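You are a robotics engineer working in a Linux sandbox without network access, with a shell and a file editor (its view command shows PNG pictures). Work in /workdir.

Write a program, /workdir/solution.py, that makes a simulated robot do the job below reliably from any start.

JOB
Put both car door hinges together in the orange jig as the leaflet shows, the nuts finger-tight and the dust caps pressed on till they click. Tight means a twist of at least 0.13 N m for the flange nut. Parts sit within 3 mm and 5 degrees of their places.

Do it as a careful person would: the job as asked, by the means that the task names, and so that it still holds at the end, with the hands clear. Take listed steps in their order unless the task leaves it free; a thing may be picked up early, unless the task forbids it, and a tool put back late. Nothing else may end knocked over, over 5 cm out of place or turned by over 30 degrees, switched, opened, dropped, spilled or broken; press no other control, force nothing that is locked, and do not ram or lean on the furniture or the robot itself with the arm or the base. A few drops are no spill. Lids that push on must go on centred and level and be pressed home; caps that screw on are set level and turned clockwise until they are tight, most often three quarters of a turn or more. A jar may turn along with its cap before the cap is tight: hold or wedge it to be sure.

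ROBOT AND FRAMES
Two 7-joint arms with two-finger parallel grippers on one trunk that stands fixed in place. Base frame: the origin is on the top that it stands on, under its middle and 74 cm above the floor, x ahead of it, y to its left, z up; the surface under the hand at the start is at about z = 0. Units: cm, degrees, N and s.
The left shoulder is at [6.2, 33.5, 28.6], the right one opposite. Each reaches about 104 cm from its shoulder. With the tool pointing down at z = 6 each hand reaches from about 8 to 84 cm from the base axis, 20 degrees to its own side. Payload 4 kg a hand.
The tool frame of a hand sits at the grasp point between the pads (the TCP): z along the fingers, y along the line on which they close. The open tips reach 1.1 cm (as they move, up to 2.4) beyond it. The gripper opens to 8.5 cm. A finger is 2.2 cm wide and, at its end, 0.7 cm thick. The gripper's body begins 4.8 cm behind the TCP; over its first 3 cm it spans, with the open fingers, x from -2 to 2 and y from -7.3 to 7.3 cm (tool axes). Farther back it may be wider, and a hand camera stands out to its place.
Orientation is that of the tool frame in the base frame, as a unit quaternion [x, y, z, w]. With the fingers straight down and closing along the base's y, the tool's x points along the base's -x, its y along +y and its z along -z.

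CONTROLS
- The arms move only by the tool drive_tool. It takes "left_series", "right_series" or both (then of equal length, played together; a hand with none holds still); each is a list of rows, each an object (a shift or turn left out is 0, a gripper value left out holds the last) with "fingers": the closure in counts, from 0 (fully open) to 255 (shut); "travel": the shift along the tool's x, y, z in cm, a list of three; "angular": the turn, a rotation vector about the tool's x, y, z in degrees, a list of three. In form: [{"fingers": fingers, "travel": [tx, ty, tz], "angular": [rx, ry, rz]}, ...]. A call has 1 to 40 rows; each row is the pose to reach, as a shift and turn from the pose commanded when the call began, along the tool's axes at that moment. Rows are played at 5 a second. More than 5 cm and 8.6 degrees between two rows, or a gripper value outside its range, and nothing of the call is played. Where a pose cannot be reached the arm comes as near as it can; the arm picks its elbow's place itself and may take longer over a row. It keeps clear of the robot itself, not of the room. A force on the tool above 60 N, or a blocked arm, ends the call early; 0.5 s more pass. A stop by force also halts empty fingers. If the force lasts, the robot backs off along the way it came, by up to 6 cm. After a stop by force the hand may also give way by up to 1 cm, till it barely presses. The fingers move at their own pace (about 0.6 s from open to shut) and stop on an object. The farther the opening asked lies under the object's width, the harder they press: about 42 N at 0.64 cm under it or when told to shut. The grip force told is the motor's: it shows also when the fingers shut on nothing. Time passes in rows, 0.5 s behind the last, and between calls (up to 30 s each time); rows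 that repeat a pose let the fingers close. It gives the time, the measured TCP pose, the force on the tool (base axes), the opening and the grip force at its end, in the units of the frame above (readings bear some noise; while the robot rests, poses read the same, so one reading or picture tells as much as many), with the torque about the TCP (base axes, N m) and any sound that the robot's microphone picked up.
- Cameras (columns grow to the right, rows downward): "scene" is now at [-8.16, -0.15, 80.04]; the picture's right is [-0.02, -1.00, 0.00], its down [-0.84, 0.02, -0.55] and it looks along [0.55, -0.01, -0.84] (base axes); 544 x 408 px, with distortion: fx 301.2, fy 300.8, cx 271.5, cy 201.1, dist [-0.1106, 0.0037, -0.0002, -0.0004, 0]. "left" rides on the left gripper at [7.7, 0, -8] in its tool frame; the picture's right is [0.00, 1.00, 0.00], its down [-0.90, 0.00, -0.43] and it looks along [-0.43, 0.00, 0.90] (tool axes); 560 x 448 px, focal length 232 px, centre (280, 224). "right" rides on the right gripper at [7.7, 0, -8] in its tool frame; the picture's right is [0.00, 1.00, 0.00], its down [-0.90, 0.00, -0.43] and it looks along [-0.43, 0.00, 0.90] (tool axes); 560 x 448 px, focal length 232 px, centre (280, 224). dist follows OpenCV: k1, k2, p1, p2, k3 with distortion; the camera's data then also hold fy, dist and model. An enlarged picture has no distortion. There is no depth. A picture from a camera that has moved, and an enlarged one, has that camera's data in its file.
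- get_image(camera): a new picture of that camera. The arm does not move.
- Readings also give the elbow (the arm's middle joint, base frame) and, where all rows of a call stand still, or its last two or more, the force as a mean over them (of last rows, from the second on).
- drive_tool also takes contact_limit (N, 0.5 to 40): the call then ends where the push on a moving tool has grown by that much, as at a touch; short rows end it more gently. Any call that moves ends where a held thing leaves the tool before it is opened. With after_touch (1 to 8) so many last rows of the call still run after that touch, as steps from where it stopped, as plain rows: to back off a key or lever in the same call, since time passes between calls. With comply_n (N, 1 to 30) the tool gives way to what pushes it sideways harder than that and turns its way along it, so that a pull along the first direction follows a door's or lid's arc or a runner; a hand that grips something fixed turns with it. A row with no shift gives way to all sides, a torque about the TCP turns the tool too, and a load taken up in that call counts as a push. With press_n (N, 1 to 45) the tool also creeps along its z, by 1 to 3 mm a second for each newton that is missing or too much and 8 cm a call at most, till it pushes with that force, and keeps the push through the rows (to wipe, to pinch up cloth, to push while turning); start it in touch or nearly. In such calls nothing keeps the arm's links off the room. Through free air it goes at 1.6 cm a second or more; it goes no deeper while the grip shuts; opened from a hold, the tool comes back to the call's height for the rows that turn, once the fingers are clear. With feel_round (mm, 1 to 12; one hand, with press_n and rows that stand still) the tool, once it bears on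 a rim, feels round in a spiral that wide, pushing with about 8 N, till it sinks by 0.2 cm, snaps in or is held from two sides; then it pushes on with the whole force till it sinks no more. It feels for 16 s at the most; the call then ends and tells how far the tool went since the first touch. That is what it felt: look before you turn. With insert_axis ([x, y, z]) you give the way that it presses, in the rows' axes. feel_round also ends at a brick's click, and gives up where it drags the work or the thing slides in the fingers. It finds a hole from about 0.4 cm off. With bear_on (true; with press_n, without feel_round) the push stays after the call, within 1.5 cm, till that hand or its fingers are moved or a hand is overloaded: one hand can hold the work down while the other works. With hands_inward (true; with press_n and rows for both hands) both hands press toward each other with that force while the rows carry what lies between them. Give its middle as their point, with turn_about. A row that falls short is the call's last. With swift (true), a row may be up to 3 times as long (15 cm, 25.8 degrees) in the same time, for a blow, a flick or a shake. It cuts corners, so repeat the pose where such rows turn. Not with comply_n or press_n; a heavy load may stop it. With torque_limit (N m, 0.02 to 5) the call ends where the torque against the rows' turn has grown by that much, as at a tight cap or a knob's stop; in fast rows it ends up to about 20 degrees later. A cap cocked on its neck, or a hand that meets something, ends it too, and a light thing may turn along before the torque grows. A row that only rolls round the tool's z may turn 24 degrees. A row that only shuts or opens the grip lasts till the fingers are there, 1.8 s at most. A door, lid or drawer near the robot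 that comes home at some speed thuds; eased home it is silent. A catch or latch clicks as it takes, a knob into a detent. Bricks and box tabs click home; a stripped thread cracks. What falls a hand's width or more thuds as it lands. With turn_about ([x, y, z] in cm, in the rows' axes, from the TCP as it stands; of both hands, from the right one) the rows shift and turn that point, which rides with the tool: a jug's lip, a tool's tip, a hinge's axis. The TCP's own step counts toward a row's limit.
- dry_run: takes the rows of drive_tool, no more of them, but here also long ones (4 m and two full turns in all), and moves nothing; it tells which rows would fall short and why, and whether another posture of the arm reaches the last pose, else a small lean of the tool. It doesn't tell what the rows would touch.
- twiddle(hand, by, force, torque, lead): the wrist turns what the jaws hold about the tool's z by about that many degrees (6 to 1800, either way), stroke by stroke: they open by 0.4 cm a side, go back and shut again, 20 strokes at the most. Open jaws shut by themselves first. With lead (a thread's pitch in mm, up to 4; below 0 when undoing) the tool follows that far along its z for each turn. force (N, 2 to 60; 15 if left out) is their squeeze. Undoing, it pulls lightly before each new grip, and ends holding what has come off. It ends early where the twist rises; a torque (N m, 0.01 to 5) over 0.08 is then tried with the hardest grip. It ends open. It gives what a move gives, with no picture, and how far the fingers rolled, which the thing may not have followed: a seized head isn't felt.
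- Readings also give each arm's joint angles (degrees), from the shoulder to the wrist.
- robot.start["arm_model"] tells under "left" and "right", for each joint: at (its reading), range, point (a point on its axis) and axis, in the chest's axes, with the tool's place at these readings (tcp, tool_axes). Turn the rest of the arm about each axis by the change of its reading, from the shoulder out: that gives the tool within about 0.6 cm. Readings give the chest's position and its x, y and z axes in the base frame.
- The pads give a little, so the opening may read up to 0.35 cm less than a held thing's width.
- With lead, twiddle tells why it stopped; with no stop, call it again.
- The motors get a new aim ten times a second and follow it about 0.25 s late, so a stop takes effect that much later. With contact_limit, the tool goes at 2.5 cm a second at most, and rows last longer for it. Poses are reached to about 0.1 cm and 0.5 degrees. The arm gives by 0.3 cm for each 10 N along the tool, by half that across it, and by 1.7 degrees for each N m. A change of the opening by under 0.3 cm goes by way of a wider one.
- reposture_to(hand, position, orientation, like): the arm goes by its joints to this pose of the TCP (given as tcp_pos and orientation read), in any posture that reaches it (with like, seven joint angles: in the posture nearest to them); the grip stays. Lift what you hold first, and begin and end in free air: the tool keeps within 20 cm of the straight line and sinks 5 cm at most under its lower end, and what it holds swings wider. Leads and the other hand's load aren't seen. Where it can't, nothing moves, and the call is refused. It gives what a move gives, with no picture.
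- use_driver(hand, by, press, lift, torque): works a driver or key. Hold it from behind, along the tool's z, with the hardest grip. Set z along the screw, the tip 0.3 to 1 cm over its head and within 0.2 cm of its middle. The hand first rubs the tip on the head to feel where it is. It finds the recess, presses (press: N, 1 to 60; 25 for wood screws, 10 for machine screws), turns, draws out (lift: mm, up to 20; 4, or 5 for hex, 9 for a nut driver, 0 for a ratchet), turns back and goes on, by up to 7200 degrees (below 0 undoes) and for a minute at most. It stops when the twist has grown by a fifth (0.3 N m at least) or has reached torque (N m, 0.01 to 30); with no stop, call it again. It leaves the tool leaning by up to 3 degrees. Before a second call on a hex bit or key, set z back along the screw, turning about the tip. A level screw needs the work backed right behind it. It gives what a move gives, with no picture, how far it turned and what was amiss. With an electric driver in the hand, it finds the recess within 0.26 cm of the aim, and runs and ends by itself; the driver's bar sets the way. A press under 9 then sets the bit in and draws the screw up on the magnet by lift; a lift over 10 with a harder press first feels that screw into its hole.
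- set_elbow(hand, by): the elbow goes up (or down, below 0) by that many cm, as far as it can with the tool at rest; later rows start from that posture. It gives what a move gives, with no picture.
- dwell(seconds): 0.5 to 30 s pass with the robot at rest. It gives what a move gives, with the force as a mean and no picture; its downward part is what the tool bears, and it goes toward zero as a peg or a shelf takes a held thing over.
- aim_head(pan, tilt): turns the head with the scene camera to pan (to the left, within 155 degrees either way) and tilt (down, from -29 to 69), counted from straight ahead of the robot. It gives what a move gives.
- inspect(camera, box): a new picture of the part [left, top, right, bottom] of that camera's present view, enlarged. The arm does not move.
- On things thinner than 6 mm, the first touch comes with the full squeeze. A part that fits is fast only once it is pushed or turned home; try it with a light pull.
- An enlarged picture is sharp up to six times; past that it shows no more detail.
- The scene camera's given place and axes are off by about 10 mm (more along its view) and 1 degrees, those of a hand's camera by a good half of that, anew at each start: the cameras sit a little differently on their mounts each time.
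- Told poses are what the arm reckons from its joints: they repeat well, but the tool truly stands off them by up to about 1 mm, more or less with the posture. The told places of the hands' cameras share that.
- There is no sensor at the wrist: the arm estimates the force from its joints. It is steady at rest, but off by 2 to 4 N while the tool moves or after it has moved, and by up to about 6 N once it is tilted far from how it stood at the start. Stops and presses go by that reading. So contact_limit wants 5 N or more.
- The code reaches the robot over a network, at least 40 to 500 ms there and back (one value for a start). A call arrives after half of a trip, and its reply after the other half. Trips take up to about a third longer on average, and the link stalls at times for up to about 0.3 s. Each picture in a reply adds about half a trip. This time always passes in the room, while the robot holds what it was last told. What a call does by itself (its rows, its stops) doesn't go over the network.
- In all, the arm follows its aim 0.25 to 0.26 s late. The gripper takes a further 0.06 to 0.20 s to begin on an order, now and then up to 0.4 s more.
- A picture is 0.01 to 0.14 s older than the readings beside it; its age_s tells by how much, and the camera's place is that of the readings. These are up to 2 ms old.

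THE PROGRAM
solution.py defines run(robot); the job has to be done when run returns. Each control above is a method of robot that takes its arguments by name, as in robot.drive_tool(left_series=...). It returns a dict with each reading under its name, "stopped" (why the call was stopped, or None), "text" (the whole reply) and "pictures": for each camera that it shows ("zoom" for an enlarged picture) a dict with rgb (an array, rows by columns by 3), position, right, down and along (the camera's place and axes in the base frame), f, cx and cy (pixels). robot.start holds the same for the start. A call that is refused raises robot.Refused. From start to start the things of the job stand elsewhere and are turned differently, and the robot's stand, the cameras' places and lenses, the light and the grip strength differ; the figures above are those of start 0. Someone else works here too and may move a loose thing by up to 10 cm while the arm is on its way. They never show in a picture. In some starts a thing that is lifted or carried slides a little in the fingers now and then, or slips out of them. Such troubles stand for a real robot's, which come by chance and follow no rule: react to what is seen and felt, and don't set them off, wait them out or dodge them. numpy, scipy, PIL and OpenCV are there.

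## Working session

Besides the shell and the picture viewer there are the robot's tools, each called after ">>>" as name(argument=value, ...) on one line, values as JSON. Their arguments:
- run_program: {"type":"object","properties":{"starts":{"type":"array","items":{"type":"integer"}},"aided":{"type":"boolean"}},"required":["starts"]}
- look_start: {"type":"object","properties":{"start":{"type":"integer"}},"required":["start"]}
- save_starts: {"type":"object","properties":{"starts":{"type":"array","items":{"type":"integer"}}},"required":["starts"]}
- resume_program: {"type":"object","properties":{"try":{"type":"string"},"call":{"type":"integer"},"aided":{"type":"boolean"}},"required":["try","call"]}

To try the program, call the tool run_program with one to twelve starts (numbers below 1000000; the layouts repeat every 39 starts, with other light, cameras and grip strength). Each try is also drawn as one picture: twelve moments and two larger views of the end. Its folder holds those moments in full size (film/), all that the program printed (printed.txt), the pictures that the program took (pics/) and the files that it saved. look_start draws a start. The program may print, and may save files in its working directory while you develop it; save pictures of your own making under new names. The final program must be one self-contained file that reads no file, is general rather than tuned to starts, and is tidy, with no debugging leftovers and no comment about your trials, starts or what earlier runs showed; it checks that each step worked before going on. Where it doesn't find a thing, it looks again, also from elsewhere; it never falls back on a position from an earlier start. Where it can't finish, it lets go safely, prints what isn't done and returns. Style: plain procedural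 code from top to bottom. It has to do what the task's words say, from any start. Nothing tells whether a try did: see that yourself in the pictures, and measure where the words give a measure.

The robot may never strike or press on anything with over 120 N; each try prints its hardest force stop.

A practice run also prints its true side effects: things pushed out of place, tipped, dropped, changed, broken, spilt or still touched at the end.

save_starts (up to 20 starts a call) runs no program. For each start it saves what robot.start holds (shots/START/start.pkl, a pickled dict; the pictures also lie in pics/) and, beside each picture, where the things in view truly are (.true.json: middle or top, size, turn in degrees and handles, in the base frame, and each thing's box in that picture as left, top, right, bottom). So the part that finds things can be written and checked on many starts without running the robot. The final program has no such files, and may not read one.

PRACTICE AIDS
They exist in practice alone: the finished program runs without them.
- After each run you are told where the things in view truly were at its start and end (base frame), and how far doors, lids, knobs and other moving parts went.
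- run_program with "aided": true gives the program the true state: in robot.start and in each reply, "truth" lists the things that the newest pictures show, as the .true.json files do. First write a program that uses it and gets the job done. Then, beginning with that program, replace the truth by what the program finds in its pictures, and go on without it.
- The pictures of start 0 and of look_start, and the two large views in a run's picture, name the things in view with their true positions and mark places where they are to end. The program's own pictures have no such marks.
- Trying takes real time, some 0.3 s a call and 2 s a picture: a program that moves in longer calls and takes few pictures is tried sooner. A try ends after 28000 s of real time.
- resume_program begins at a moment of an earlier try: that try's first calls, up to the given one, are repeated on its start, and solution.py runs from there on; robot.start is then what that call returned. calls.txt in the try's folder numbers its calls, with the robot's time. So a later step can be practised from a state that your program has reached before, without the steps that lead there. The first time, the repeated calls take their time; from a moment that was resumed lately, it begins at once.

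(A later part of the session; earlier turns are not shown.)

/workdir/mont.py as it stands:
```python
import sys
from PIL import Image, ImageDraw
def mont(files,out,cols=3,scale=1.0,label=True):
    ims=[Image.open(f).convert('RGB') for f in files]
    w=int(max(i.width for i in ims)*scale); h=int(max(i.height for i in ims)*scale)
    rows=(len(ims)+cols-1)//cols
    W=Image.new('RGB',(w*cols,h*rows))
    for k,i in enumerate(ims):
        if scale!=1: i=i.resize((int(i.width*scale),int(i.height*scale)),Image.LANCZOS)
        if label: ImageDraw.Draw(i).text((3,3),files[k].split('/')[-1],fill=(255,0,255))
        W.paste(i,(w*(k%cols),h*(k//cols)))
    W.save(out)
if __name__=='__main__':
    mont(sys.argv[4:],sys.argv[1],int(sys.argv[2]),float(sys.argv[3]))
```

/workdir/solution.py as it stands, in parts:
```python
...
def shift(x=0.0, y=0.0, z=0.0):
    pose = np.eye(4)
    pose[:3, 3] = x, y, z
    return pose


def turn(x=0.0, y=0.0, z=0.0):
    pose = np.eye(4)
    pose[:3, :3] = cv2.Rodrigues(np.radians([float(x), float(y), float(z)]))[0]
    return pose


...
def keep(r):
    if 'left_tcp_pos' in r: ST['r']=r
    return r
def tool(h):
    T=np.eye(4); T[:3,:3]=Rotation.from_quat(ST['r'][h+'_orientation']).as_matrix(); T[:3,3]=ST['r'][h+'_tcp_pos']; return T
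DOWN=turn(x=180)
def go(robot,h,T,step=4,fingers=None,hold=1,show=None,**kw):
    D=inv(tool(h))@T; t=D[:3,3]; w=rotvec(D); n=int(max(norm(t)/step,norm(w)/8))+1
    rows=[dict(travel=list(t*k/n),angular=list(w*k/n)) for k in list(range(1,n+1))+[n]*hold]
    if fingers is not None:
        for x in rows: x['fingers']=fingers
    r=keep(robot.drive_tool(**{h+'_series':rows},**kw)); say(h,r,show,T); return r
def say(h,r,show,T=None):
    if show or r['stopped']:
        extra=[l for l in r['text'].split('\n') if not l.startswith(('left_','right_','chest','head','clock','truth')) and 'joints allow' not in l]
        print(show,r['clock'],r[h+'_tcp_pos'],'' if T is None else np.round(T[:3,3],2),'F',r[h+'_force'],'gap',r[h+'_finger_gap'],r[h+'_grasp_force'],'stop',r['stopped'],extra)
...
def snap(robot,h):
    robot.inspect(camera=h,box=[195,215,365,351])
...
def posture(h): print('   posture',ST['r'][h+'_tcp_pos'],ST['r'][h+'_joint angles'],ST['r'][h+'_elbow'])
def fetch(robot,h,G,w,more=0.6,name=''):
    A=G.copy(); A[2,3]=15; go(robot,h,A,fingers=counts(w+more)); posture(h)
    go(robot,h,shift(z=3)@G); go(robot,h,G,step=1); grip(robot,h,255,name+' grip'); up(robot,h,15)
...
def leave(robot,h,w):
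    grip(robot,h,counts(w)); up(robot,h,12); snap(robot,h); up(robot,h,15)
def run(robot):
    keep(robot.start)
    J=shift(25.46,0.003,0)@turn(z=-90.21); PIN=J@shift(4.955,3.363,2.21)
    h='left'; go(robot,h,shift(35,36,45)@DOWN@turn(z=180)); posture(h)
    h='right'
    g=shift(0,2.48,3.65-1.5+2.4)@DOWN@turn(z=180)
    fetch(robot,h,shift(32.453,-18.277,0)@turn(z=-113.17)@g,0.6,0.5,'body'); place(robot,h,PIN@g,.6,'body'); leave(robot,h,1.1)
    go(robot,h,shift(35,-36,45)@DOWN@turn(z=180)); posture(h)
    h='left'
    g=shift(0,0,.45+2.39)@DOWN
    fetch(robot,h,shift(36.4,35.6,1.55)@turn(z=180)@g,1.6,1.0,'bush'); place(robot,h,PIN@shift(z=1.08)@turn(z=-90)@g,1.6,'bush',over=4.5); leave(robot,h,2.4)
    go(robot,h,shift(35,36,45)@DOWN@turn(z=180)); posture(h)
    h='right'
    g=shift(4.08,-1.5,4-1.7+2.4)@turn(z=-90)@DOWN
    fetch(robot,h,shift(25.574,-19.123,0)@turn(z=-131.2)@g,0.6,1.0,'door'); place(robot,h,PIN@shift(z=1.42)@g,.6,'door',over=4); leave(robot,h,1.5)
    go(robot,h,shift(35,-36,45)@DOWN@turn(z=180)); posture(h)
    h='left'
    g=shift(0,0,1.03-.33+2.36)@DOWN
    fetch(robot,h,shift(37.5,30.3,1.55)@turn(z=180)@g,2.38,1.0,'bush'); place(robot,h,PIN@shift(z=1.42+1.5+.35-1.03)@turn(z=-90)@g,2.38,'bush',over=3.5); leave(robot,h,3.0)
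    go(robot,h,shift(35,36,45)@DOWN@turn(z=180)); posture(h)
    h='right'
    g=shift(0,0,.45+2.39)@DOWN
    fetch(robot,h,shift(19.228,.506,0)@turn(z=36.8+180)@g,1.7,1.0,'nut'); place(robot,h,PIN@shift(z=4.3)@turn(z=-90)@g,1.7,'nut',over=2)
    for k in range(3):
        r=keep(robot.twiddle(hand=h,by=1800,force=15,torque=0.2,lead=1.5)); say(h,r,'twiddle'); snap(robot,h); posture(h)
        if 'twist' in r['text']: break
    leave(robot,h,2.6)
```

```bash
cd /workdir; cut -c1-260 runs/010_start7/printed.txt | head -32; python3 mont.py /tmp/m.png 5 0.65 runs/010_start7/pics/*zoom.png
```

```text
   posture [35.06, 35.98, 44.99] [-91.7, 11.3, -100.9, 81.2, 11.2, 100.6, 172.7] [4.5, 40.58, 70.01]
   posture [34.7, -19.21, 15.03] [2.3, 17.3, -28.4, 122.2, 12.0, 43.2, 28.3] [18.2, -33.1, 68.8]
body grip 9.8 [34.75, -19.31, 4.6]  F [0.3, -1.0, -0.7] gap 0.6 36.3 stop None []
   posture [31.28, -5.0, 15.12] [21.6, 25.0, -34.7, 112.4, 18.5, 47.7, 23.6] [22.49, -27.19, 66.89]
body hover 14.3 [31.31, -5.05, 9.29] [31.28 -4.97  9.26] F [-0.6, 0.7, -2.4] gap 0.6 37.5 stop None []
body down 18.4 [31.3, -4.99, 6.8] [31.28 -4.97  6.46] F [-1.4, 0.2, -1.7] gap 0.6 37.3 stop stopped in row 16 (right hand): the force on the tool changed by as much as was asked; the commanded pose now lies on the row's line, as far along as the tool got ["sto
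  dwell 19.4 [31.3, -4.99, 6.78]  F [-1.1, 0.1, -2.1] gap 0.6 37.1 stop None []
   posture [35.0, -36.05, 44.99] [-69.6, 32.7, -115.8, 81.2, 31.4, 111.3, 142.3] [12.41, -54.38, 64.3]
   posture [36.35, 35.54, 15.0] [-57.6, 33.1, -74.0, 123.7, 40.5, 54.0, 139.7] [17.2, 52.5, 64.2]
bush grip 32.5 [36.38, 35.56, 4.36]  F [-0.4, 1.8, 0.1] gap 1.56 38.1 stop None []
   posture [28.78, -4.95, 14.9] [24.7, 40.4, -55.2, 99.5, 37.7, 60.7, 87.1] [30.81, 22.5, 60.9]
bush hover 38.4 [28.71, -4.97, 10.62] [28.8  -4.96 10.63] F [-0.5, 1.5, -0.3] gap 1.56 38.3 stop None []
bush down 44.1 [28.83, -4.99, 6.04] [28.8  -4.96  5.83] F [-2.3, 1.8, 6.6] gap 1.56 38.1 stop None []
  dwell 45.4 [28.83, -4.99, 6.04]  F [-2.3, 1.9, 6.7] gap 1.56 37.5 stop None []
   posture [34.89, 35.91, 45.06] [-74.9, 27.9, -112.3, 81.4, 27.1, 107.8, 148.7] [9.6, 51.9, 66.11]
   posture [21.86, -21.13, 14.94] [-75.5, -5.8, -102.5, 140.0, -9.2, 38.9, 118.9] [3.51, -28.59, 70.4]
door grip 59.3 [22.02, -21.06, 9.8]  F [-0.3, 0.7, -0.4] gap 0.0 30.4 stop None []
   posture [27.35, -8.99, 14.99] [-90.8, -24.4, -121.1, 121.0, -27.7, 49.6, 166.0] [4.71, -15.1, 66.7]
door hover 63.8 [27.3, -9.14, 12.37] [27.29 -9.04 12.33] F [0.5, 1.0, -1.3] gap 0.0 30.4 stop None []
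door down 69.1 [27.27, -8.97, 8.0] [27.29 -9.04  8.03] F [2.0, 0.0, -0.9] gap 0.0 30.5 stop None []
  dwell 70.3 [27.28, -8.96, 8.01]  F [1.6, 0.0, -0.7] gap 0.0 30.1 stop None []
   posture [35.07, -36.06, 44.9] [-85.1, 17.1, -103.6, 81.3, 17.0, 102.3, 164.4] [5.71, -44.82, 68.99]
   posture [37.4, 30.26, 15.04] [-48.2, 38.4, -78.6, 122.0, 45.4, 58.6, 125.1] [22.31, 52.81, 62.01]
bush grip 82.5 [37.56, 30.65, 5.28]  F [-2.1, 6.5, 15.8] gap 0.64 37.4 stop None []
   posture [28.78, -4.96, 14.95] [22.3, 43.0, -60.5, 99.5, 41.7, 63.1, 83.6] [32.51, 22.99, 59.69]
bush hover 88.1 [28.8, -4.89, 11.1] [28.8  -4.96 11.01] F [0.3, 0.4, -0.6] gap 0.4 35.6 stop None []
bush down 89.8 [28.84, -4.96, 10.83] [28.8  -4.96  7.21] F [0.4, -0.3, 1.0] gap 0.4 34.8 stop stopped in row 5 (left hand): the force on the tool changed by as much as was asked; the commanded pose now lies on the row's line, as far along as the tool got ["sto
  dwell 90.9 [28.84, -4.95, 10.84]  F [0.5, -0.5, 0.1] gap 0.4 34.1 stop None []
   posture [35.13, 36.02, 44.96] [-69.3, 33.1, -116.0, 81.2, 31.7, 111.3, 141.9] [12.61, 54.49, 64.19]
   posture [19.21, 0.54, 15.01] [-83.9, -23.7, -138.4, 115.1, -21.1, 48.6, 174.1] [2.5, -15.9, 66.89]
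nut grip 105.0 [19.26, 0.5, 2.85]  F [-0.2, 1.6, -0.9] gap 1.68 37.8 stop None []
   posture [28.8, -4.97, 14.96] [-103.2, -23.7, -140.8, 114.7, -19.8, 48.7, 153.2] [8.3, -15.8, 67.0]
```

View /tmp/m.png

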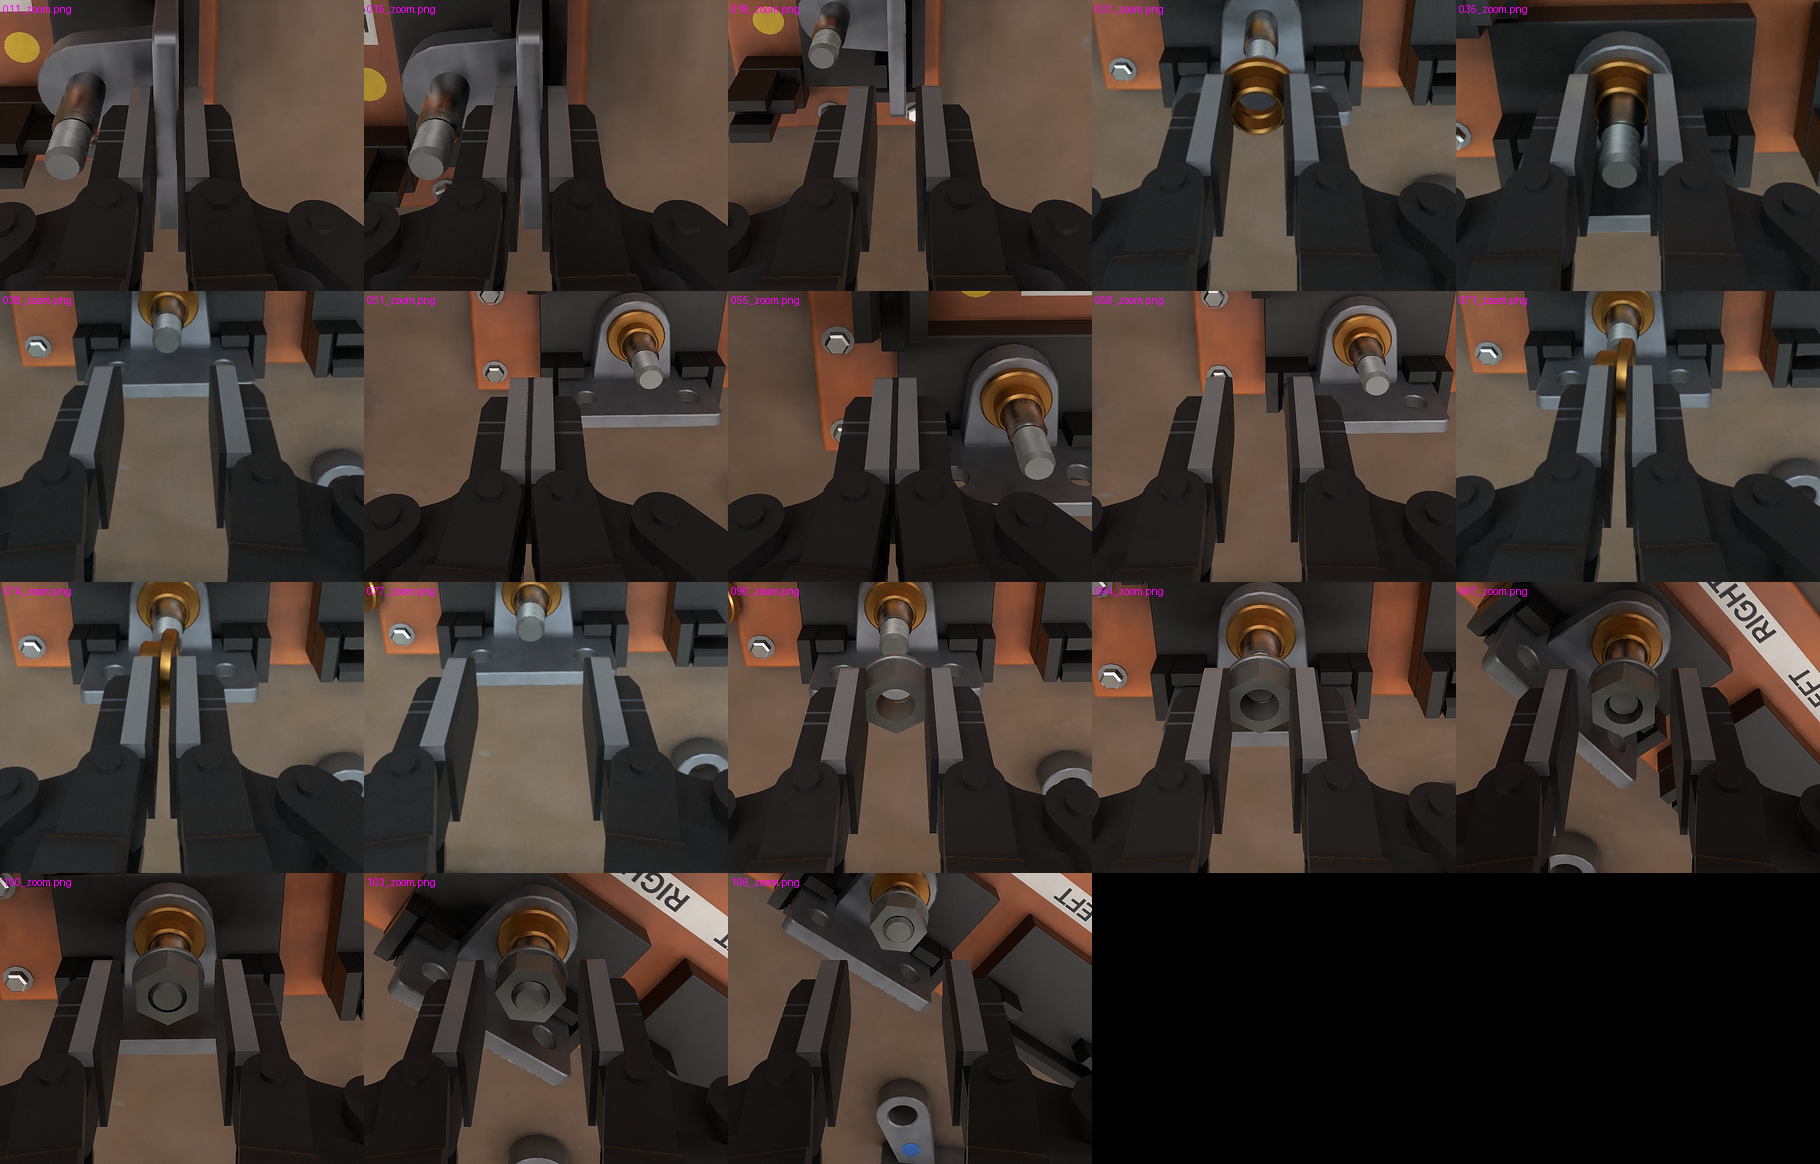

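```bash
cd /workdir; python3 - <<'EOF'
s=open('solution.py').read()
s=s[:s.index('def run(robot)')]
open('lib1.py','w').write(s)
s+='''
def run(robot):
    keep(robot.start)
    J=shift(25.46,0.003,0)@turn(z=-90.21); PIN=J@shift(4.955,3.363,2.21)
    h='right'
    for by in (30,):
        r=keep(robot.set_elbow(hand=h,by=by)); say(h,r,'elbow'); posture(h)
    g=shift(0,0,.55+2.36)@DOWN
    go(robot,h,shift(32,-10,15)@turn(z=0)@DOWN); posture(h)
    fetch(robot,h,shift(37.27,-34.86,0)@turn(z=0)@g,2.5,1.0,'cap')
    P=PIN@shift(z=3.2)@turn(z=90)@g
    A=P.copy(); A[2,3]=15; go(robot,h,A); posture(h); go(robot,h,shift(z=2.5)@P,hold=3,show='hover'); snap(robot,h)
    go(robot,h,shift(z=-0.3)@P,step=0.2,contact_limit=8,show='down'); say(h,keep(robot.dwell(seconds=0.5)),'  dwell'); snap(robot,h)
    for f in (8,14,20,28,36):
        r=keep(robot.drive_tool(right_series=[dict(travel=[0,0,0])]*6,press_n=f)); say(h,r,f'press {f}')
    print(r.keys())
    snap(robot,h); leave(robot,h,3.2)
    print([t for t in robot.inspect(camera=h,box=[195,215,365,351])['truth'] if t['name'] in('dust cap','flange nut')])
    for P,yaw in [((35,-33,25),0),((35,-33,45),0),((35,-33,25),0),((35,-33,25),90),((35,-33,25),0),((35,-33,25),-90),((35,-33,25),0),((30,0,15),45),((30,20,15),45),((30,0,15),45),((35,-33,25),0)]:
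        go(robot,h,shift(*P)@turn(z=yaw)@DOWN); print(yaw,end=''); posture(h)
    r=keep(robot.set_elbow(hand=h,by=30)); say(h,r,'elbow'); posture(h)
    go(robot,h,tool(h),hold=15); posture(h)
    for P,yaw in [((35,-33,45),0),((35,-33,25),0),((55,-33,25),0),((35,-33,25),0)]:
        go(robot,h,shift(*P)@turn(z=yaw)@DOWN); print(yaw,end=''); posture(h)
    t=time.time(); r=robot.dry_run(right_series=[dict(travel=[-20,-20,15])]); print(r['text'],time.time()-t)
    t=time.time(); r=robot.dry_run(right_series=[dict(angular=[0,0,k*8],travel=[0,-k,0]) for k in range(1,40)]); print(r['text'],time.time()-t)
    t=time.time(); r=robot.dry_run(right_series=[dict(travel=[-5,-33,10]),dict(travel=[-28,-33,15])]); print(r['text'],time.time()-t)
'''
open('solution.py','w').write(s)
EOF
```

```text
(no output)
```

>>> resume_program(try="010_start7", call=86, aided=true)

```text
start 7: the program ran to its end; ended at 357 s after 44 calls; force stops 0; side effects: none; picture: runs/011_start7/film.png
truly, at the start (base frame, cm): body leaf middle [33.0, -18.5, 2.2], turned -113.0 degrees; blue dotted door leaf middle [41.2, 6.0, 2.0], turned -151.0 degrees; flanged bush middle [36.4, 35.6, 2.0], turned 102.0 degrees; flanged bush middle [37.5, 30.3, 2.0], turned 102.0 degrees; body leaf middle [8.4, -19.1, 2.2], turned -109.0 degrees; yellow dotted door leaf middle [23.4, -19.2, 2.0], turned -131.0 degrees; flanged bush middle [22.9, -33.7, 2.0], turned 108.0 degrees; flanged bush middle [24.6, -38.9, 2.0], turned 108.0 degrees; flange nut middle [21.8, 44.2, 0.5], turned -146.0 degrees; dust cap middle [37.5, 18.1, 0.8], turned -128.0 degrees; flange nut middle [19.2, 0.5, 0.5], turned 7.0 degrees; dust cap middle [37.2, -34.9, 0.8], turned -127.0 degrees; leaflet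 middle [60.7, 2.0, 13.3], turned -94.0 degrees; peg board middle [39.6, 33.5, 1.1], turned -78.0 degrees; peg board middle [26.3, -35.5, 1.1], turned -72.0 degrees
truly, at the end (base frame, cm): body leaf middle [29.4, -5.0, 4.4], turned -90.0 degrees; blue dotted door leaf middle [41.2, 6.0, 2.0], turned -151.0 degrees; flanged bush middle [28.8, -5.0, 3.7], turned 102.0 degrees; flanged bush middle [29.7, -13.0, 1.1], turned -5.0 degrees; body leaf middle [8.4, -19.1, 2.2], turned -109.0 degrees; yellow dotted door leaf middle [32.3, -20.7, 2.0], turned -120.0 degrees; flanged bush middle [22.9, -33.7, 2.0], turned 108.0 degrees; flanged bush middle [24.6, -38.9, 2.0], turned 108.0 degrees; flange nut middle [21.8, 44.2, 0.5], turned -146.0 degrees; dust cap middle [37.5, 18.1, 0.8], turned -128.0 degrees; flange nut middle [28.8, -5.0, 5.9], turned -30.0 degrees; dust cap middle [28.8, -5.0, 6.5], turned -109.0 degrees; peg board middle [26.3, -35.5, 1.1], turned -72.0 degrees; peg board middle [39.4, 32.2, 1.1], turned -74.0 degrees
p_z': [0.0, 1.7]}, {'name': 'flange nut', 'centre': [28.8, -5.0, 5.9], 'size': [2.1, 2.1, 1.0], 'yaw': -30.0, 'tilt': 0, 'foot_top_z': [5.4, 6.4]}, {'name': 'dust cap', 'centre': [28.8, -5.0, 6.5], 'size': [2.5, 2.5, 1.6], 'yaw': -109.0, 'tilt': 0, 'foot_top_z': [5.7, 7.3]}]
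0   posture [35.01, -33.02, 24.94] [-114.8, -8.9, -103.3, 114.8, -9.6, 63.4, 15.6] [7.8, -26.0, 70.08]
0   posture [35.07, -32.97, 44.95] [-102.7, 3.7, -105.5, 81.3, 3.7, 99.8, -1.8] [4.18, -34.78, 70.6]
0   posture [35.04, -32.96, 25.01] [-115.6, -9.2, -103.5, 114.5, -10.2, 64.0, 16.3] [8.0, -25.8, 70.01]
90   posture [35.02, -32.99, 24.98] [-123.8, -5.1, -115.8, 115.2, -5.2, 62.2, 100.5] [7.18, -28.6, 70.4]
0   posture [34.98, -33.0, 25.07] [-114.3, -9.2, -102.4, 114.6, -9.9, 63.9, 15.9] [7.81, -25.8, 70.0]
-90   posture [34.99, -33.02, 24.96] [-111.0, -28.0, -79.7, 114.7, -29.0, 73.2, -48.0] [12.29, -13.6, 65.38]
0   posture [35.0, -32.97, 25.06] [-115.8, -8.6, -104.5, 114.6, -9.3, 63.8, 15.2] [7.8, -26.21, 70.11]
45   posture [29.96, 0.01, 14.89] [-97.3, -30.8, -134.1, 106.6, -27.0, 54.0, 20.6] [7.19, -11.1, 64.5]
45   posture [29.91, 19.95, 14.99] [-97.3, -49.4, -139.3, 68.7, -31.1, 72.6, 2.0] [8.5, -0.9, 55.7]
45   posture [30.03, -0.02, 15.03] [-97.5, -30.5, -134.3, 106.5, -26.7, 54.1, 20.5] [7.22, -11.22, 64.6]
0   posture [34.92, -32.95, 25.03] [-114.5, -8.5, -103.6, 114.8, -9.0, 63.4, 14.7] [7.59, -26.2, 70.12]
elbow 345.3 [34.9, -32.96, 25.05]  F [0.6, 0.2, 0.0] gap 3.2 0.0 stop None ['right hand out of reach, approached as far as the arm can: row 1']
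   posture [34.9, -32.96, 25.05] [-166.9, -1.9, -161.8, 116.0, -0.3, 62.2, 5.0] [7.12, -30.9, 70.6]
   posture [34.91, -32.96, 25.04] [-166.8, -1.9, -161.8, 116.0, -0.3, 62.2, 5.0] [7.12, -30.9, 70.6]
0   posture [34.93, -33.11, 45.02] [-140.9, 2.5, -138.8, 82.1, 1.5, 99.6, 2.2] [3.91, -32.61, 70.6]
0   posture [35.03, -33.03, 25.02] [-144.1, -3.3, -137.5, 115.2, -2.7, 62.4, 7.8] [7.39, -29.98, 70.6]
0   posture [55.05, -32.9, 24.88] [-157.8, -32.2, -138.2, 80.4, -21.5, 75.7, 20.5] [26.49, -22.89, 63.99]
0   posture [34.93, -33.02, 24.98] [-137.0, -3.5, -130.5, 115.4, -2.7, 62.1, 8.2] [7.22, -29.7, 70.6]
every row is in reach 0.20416831970214844
right hand would fall short: row 26, 27, 28, 29, 30, 31, 32, 33, 34, 35, 36, 37, 38, 39 (row 26: joint 6, 7 at its end (1 is at the shoulder); short by 0.3 cm and 2.0 degrees; another posture of the arm reaches the last pose) 0.6198968887329102
every row is in reach 0.17567181587219238
```

```bash
cd /workdir && ls && cat src/a_base.py && cat src/c_vision.py
```

```text
calib0.py
dev.py
fitdims.py
fitdims2.py
fitdims3.py
lib0.py
lib1.py
mont.py
pics
runs
shm.py
shots
solution.py
src
start0
tri.py
wall.py
import cv2
import numpy as np
from scipy import ndimage
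from scipy.spatial import ConvexHull
from scipy.spatial.transform import Rotation


# ---------------------------------------------------------------- poses (4 x 4 matrices; cm and degrees)

def shift(x=0.0, y=0.0, z=0.0):
    pose = np.eye(4)
    pose[:3, 3] = x, y, z
    return pose


def turn(x=0.0, y=0.0, z=0.0):
    pose = np.eye(4)
    pose[:3, :3] = cv2.Rodrigues(np.radians([float(x), float(y), float(z)]))[0]
    return pose


def nudge(six):
    return shift(*six[:3]) @ turn(*six[3:])


def inv(pose):
    back = np.eye(4)
    back[:3, :3] = pose[:3, :3].T
    back[:3, 3] = -pose[:3, :3].T @ pose[:3, 3]
    return back


def carry(pose, points):
    return np.asarray(points, float) @ pose[:3, :3].T + pose[:3, 3]


def rotvec(pose):
    return Rotation.from_matrix(pose[:3, :3]).as_rotvec(degrees=True)


def heading(pose):
    return np.degrees(np.arctan2(pose[1, 0], pose[0, 0]))


def lean(pose):
    return np.degrees(np.arccos(np.clip(pose[2, 2], -1, 1)))


def wrap(angle, period=360.0):
    return (angle + period / 2) % period - period / 2


def norm(vector):
    return np.linalg.norm(vector, axis=-1)


# ---------------------------------------------------------------- shapes: convex solids and lines on them

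def solid(points):
    """A convex solid as its face planes and its edges (two ends and the two face normals)."""
    points = np.asarray(points, float)
    hull = ConvexHull(points)
    edges = []
    for i, others in enumerate(hull.neighbors):
        for j in others[others > i]:
            if hull.equations[i, :3] @ hull.equations[j, :3] < 0.9999:
                a, b = np.intersect1d(hull.simplices[i], hull.simplices[j])
                edges.append([points[a], points[b], hull.equations[i, :3], hull.equations[j, :3]])
    return np.unique(hull.equations.round(4), axis=0), np.array(edges)


def line_loop(points, normal):
    """A closed line on a surface that faces along normal: a marking or the rim of a hole."""
    points = np.asarray(points, float)
    return None, np.array([[a, b, normal, normal] for a, b in zip(points, np.roll(points, -1, axis=0))], float)


def circle(radius, x=0.0, y=0.0, sides=24):
    angles = np.arange(sides) * 2 * np.pi / sides
    return [(x + radius * np.cos(a), y + radius * np.sin(a)) for a in angles]


def ring(radius, z, x=0.0, y=0.0, up=1):
    return line_loop([(u, v, z) for u, v in circle(radius, x, y)], (0, 0, up))


def prism(outline, z0, z1):
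    return solid([(x, y, z) for x, y in outline for z in (z0, z1)])


def box(x0, x1, y0, y1, z0, z1):
    return prism([(x0, y0), (x1, y0), (x1, y1), (x0, y1)], z0, z1)


def lathe(*profile, x=0.0, y=0.0):
    return solid([(u, v, z) for radius, z in profile for u, v in circle(radius, x, y)])


def shape(pieces, step=0.15):
    """Joins pieces into a shape with points sampled along all of its edges."""
    rows = []
    for planes, edges in pieces:
        for a, b, n1, n2 in edges:
            count = max(1, int(round(norm(b - a) / step)))
            crisp = planes is None or n1 @ n2 < 0.8
            rows += [[*(a + (b - a) * (k + 0.5) / count), *((b - a) / norm(b - a)), *n1, *n2, crisp] for k in range(count)]
    rows = np.array(rows)
    return dict(points=rows[:, :3], along=rows[:, 3:6], n1=rows[:, 6:9], n2=rows[:, 9:12], crisp=rows[:, 12] > 0,
                solids=[planes for planes, _ in pieces if planes is not None])


def hidden(form, points, eye, swell=-0.02):
    """Tells which of the points the shape hides from the eye, all in the shape's frame."""
    blocked = np.zeros(len(points), bool)
    for planes in form['solids']:
        depth = swell - points @ planes[:, :3].T - planes[:, 3]
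        rate = (eye - points) @ planes[:, :3].T
        at = depth / np.where(np.abs(rate) < 1e-9, 1e-9, rate)
        enter = np.where(rate <= -1e-9, at, 0).max(1)
        leave = np.where(rate > -1e-9, at, 1).min(1)
        blocked |= np.maximum(enter, 0) < np.minimum(leave, 1)
    return blocked


# ---------------------------------------------------------------- fitting shapes to the edges in pictures

def pixels(view, local):
    """Picture coordinates of points given in the camera's frame."""
    return view['centre'] + view['f'] * local[..., :2] / np.maximum(local[..., 2:], 0.1)


def project(view, points):
    return pixels(view, carry(inv(view['pose']), points))


def rays(view, uv):
    flat = (np.asarray(uv, float) - view['centre']) / view['f']
    return np.concatenate([flat, np.ones_like(flat[..., :1])], -1) @ view['pose'][:3, :3].T


def on_level(view, uv, z):
    ray = rays(view, uv)
    return view['pose'][:3, 3] + ray * (z - view['pose'][2, 3]) / np.minimum(ray[..., 2:], -1e-3)


def sample(image, uv):
    uv = np.asarray(uv, np.float32).reshape(len(uv), -1, 2)
    return cv2.remap(image, uv[..., 0], uv[..., 1], cv2.INTER_LINEAR, borderMode=cv2.BORDER_REPLICATE)


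def within(view, uv, margin=3):
    rows, cols = view['rgb'].shape[:2]
    return ((uv >= margin) & (uv <= np.array([cols, rows]) - 1 - margin)).all(-1)


def outline(view, form, pose, others=()):
    """The edge points of a shape that the view shows, with their normals in the picture."""
    local = inv(view['pose']) @ pose
    eye = inv(local)[:3, 3]
    front1 = ((eye - form['points']) * form['n1']).sum(1) > 0
    front2 = ((eye - form['points']) * form['n2']).sum(1) > 0
    keep = np.flatnonzero((front1 != front2) | (front1 & form['crisp']))
    keep = keep[within(view, pixels(view, carry(local, form['points'][keep])))]
    keep = keep[~hidden(form, form['points'][keep], eye)]
    for other, place, swell in [*others, *view['covers']]:
        keep = keep[~hidden(other, carry(inv(place) @ pose, form['points'][keep]),
                            carry(inv(place), view['pose'][:3, 3]), swell)]
    points = form['points'][keep]
    along = pixels(view, carry(local, points + 0.01 * form['along'][keep])) - pixels(view, carry(local, points))
    along /= norm(along)[:, None] + 1e-9
    return points, along[:, ::-1] * [1, -1]


def edge_strength(view, uv, normals, steps):
    """How sharply the colour changes along each normal at the given steps, relative to the brightness."""
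    spots = uv[:, None] + normals[:, None] * steps[:, None]
    across = normals[:, None, ::-1] * [1, -1]
    change, level = 0, 0
    for side in (-1.5, 0, 1.5):
        ahead = sample(view['smooth'], spots + side * across + 0.75 * normals[:, None])
        behind = sample(view['smooth'], spots + side * across - 0.75 * normals[:, None])
        change, level = change + ahead - behind, level + ahead + behind
    return norm(change) / (norm(level) / 2 + 150)


def nearest_edges(view, uv, normals, reach):
    """For each point the distance along its normal to the likeliest edge, and that edge's weight."""
    steps = np.arange(-int(2 * reach) - 2, int(2 * reach) + 3, dtype=float)
    strength = edge_strength(view, uv, normals, steps)
    low, mid, high = strength[:, :-2], strength[:, 1:-1], strength[:, 2:]
    merit = np.where((mid >= low) & (mid > high), mid ** 2 / (mid ** 2 + 0.08 ** 2), 0)
    pick = np.arange(len(uv)), (merit * np.exp(-0.5 * (steps[1:-1] / reach) ** 2)).argmax(1)
    fine = 0.5 * (low[pick] - high[pick]) / np.minimum(low[pick] - 2 * mid[pick] + high[pick], -1e-9)
    return steps[1:-1][pick[1]] + np.clip(fine, -0.5, 0.5), merit[pick]


def settle(scene, spread, reaches):
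    """Finds the numbers for which the shapes of scene(numbers) lie on the edges in their views.

    scene gives a list of (view, shape, pose, things that may hide it); spread is how far each number
    may be off at the outset, and reaches are the search distances (cm) of the rounds."""
    spread = np.asarray(spread, float)
    numbers = np.zeros(len(spread))

    def across(items, marks):
        return np.concatenate([(project(view, carry(pose, points)) * normals).sum(1)
                               for (view, _, pose, _), (points, normals) in zip(items, marks)])

    for reach in reaches:
        items = scene(numbers)
        marks = [outline(*item) for item in items]
        found = []
        for (view, _, pose, _), (points, normals) in zip(items, marks):
            if len(points):
                local = carry(inv(view['pose']) @ pose, points)
                width = max(1.2, reach * view['f'] / local[:, 2].mean())
                found.append([*nearest_edges(view, pixels(view, local), normals, width), np.full(len(points), width)])
        if not found:
            break
        miss, merit, width = np.concatenate(found, axis=1)
        now = across(items, marks)
        slopes = np.array([across(scene(numbers + step), marks) - now for step in np.diag(spread * 0.01)]).T * 100
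        change = np.zeros(len(spread))
        for strictness in (1.0, 0.7, 0.5, 0.5):
            weight = merit / (1 + ((miss - slopes @ change) / (strictness * width)) ** 2) ** 2 / (4 * width)
            change = np.linalg.solve((slopes.T * weight) @ slopes + np.eye(len(spread)),
                                     (slopes.T * weight) @ miss - numbers / spread)
        numbers = numbers + change * spread
    return numbers
```

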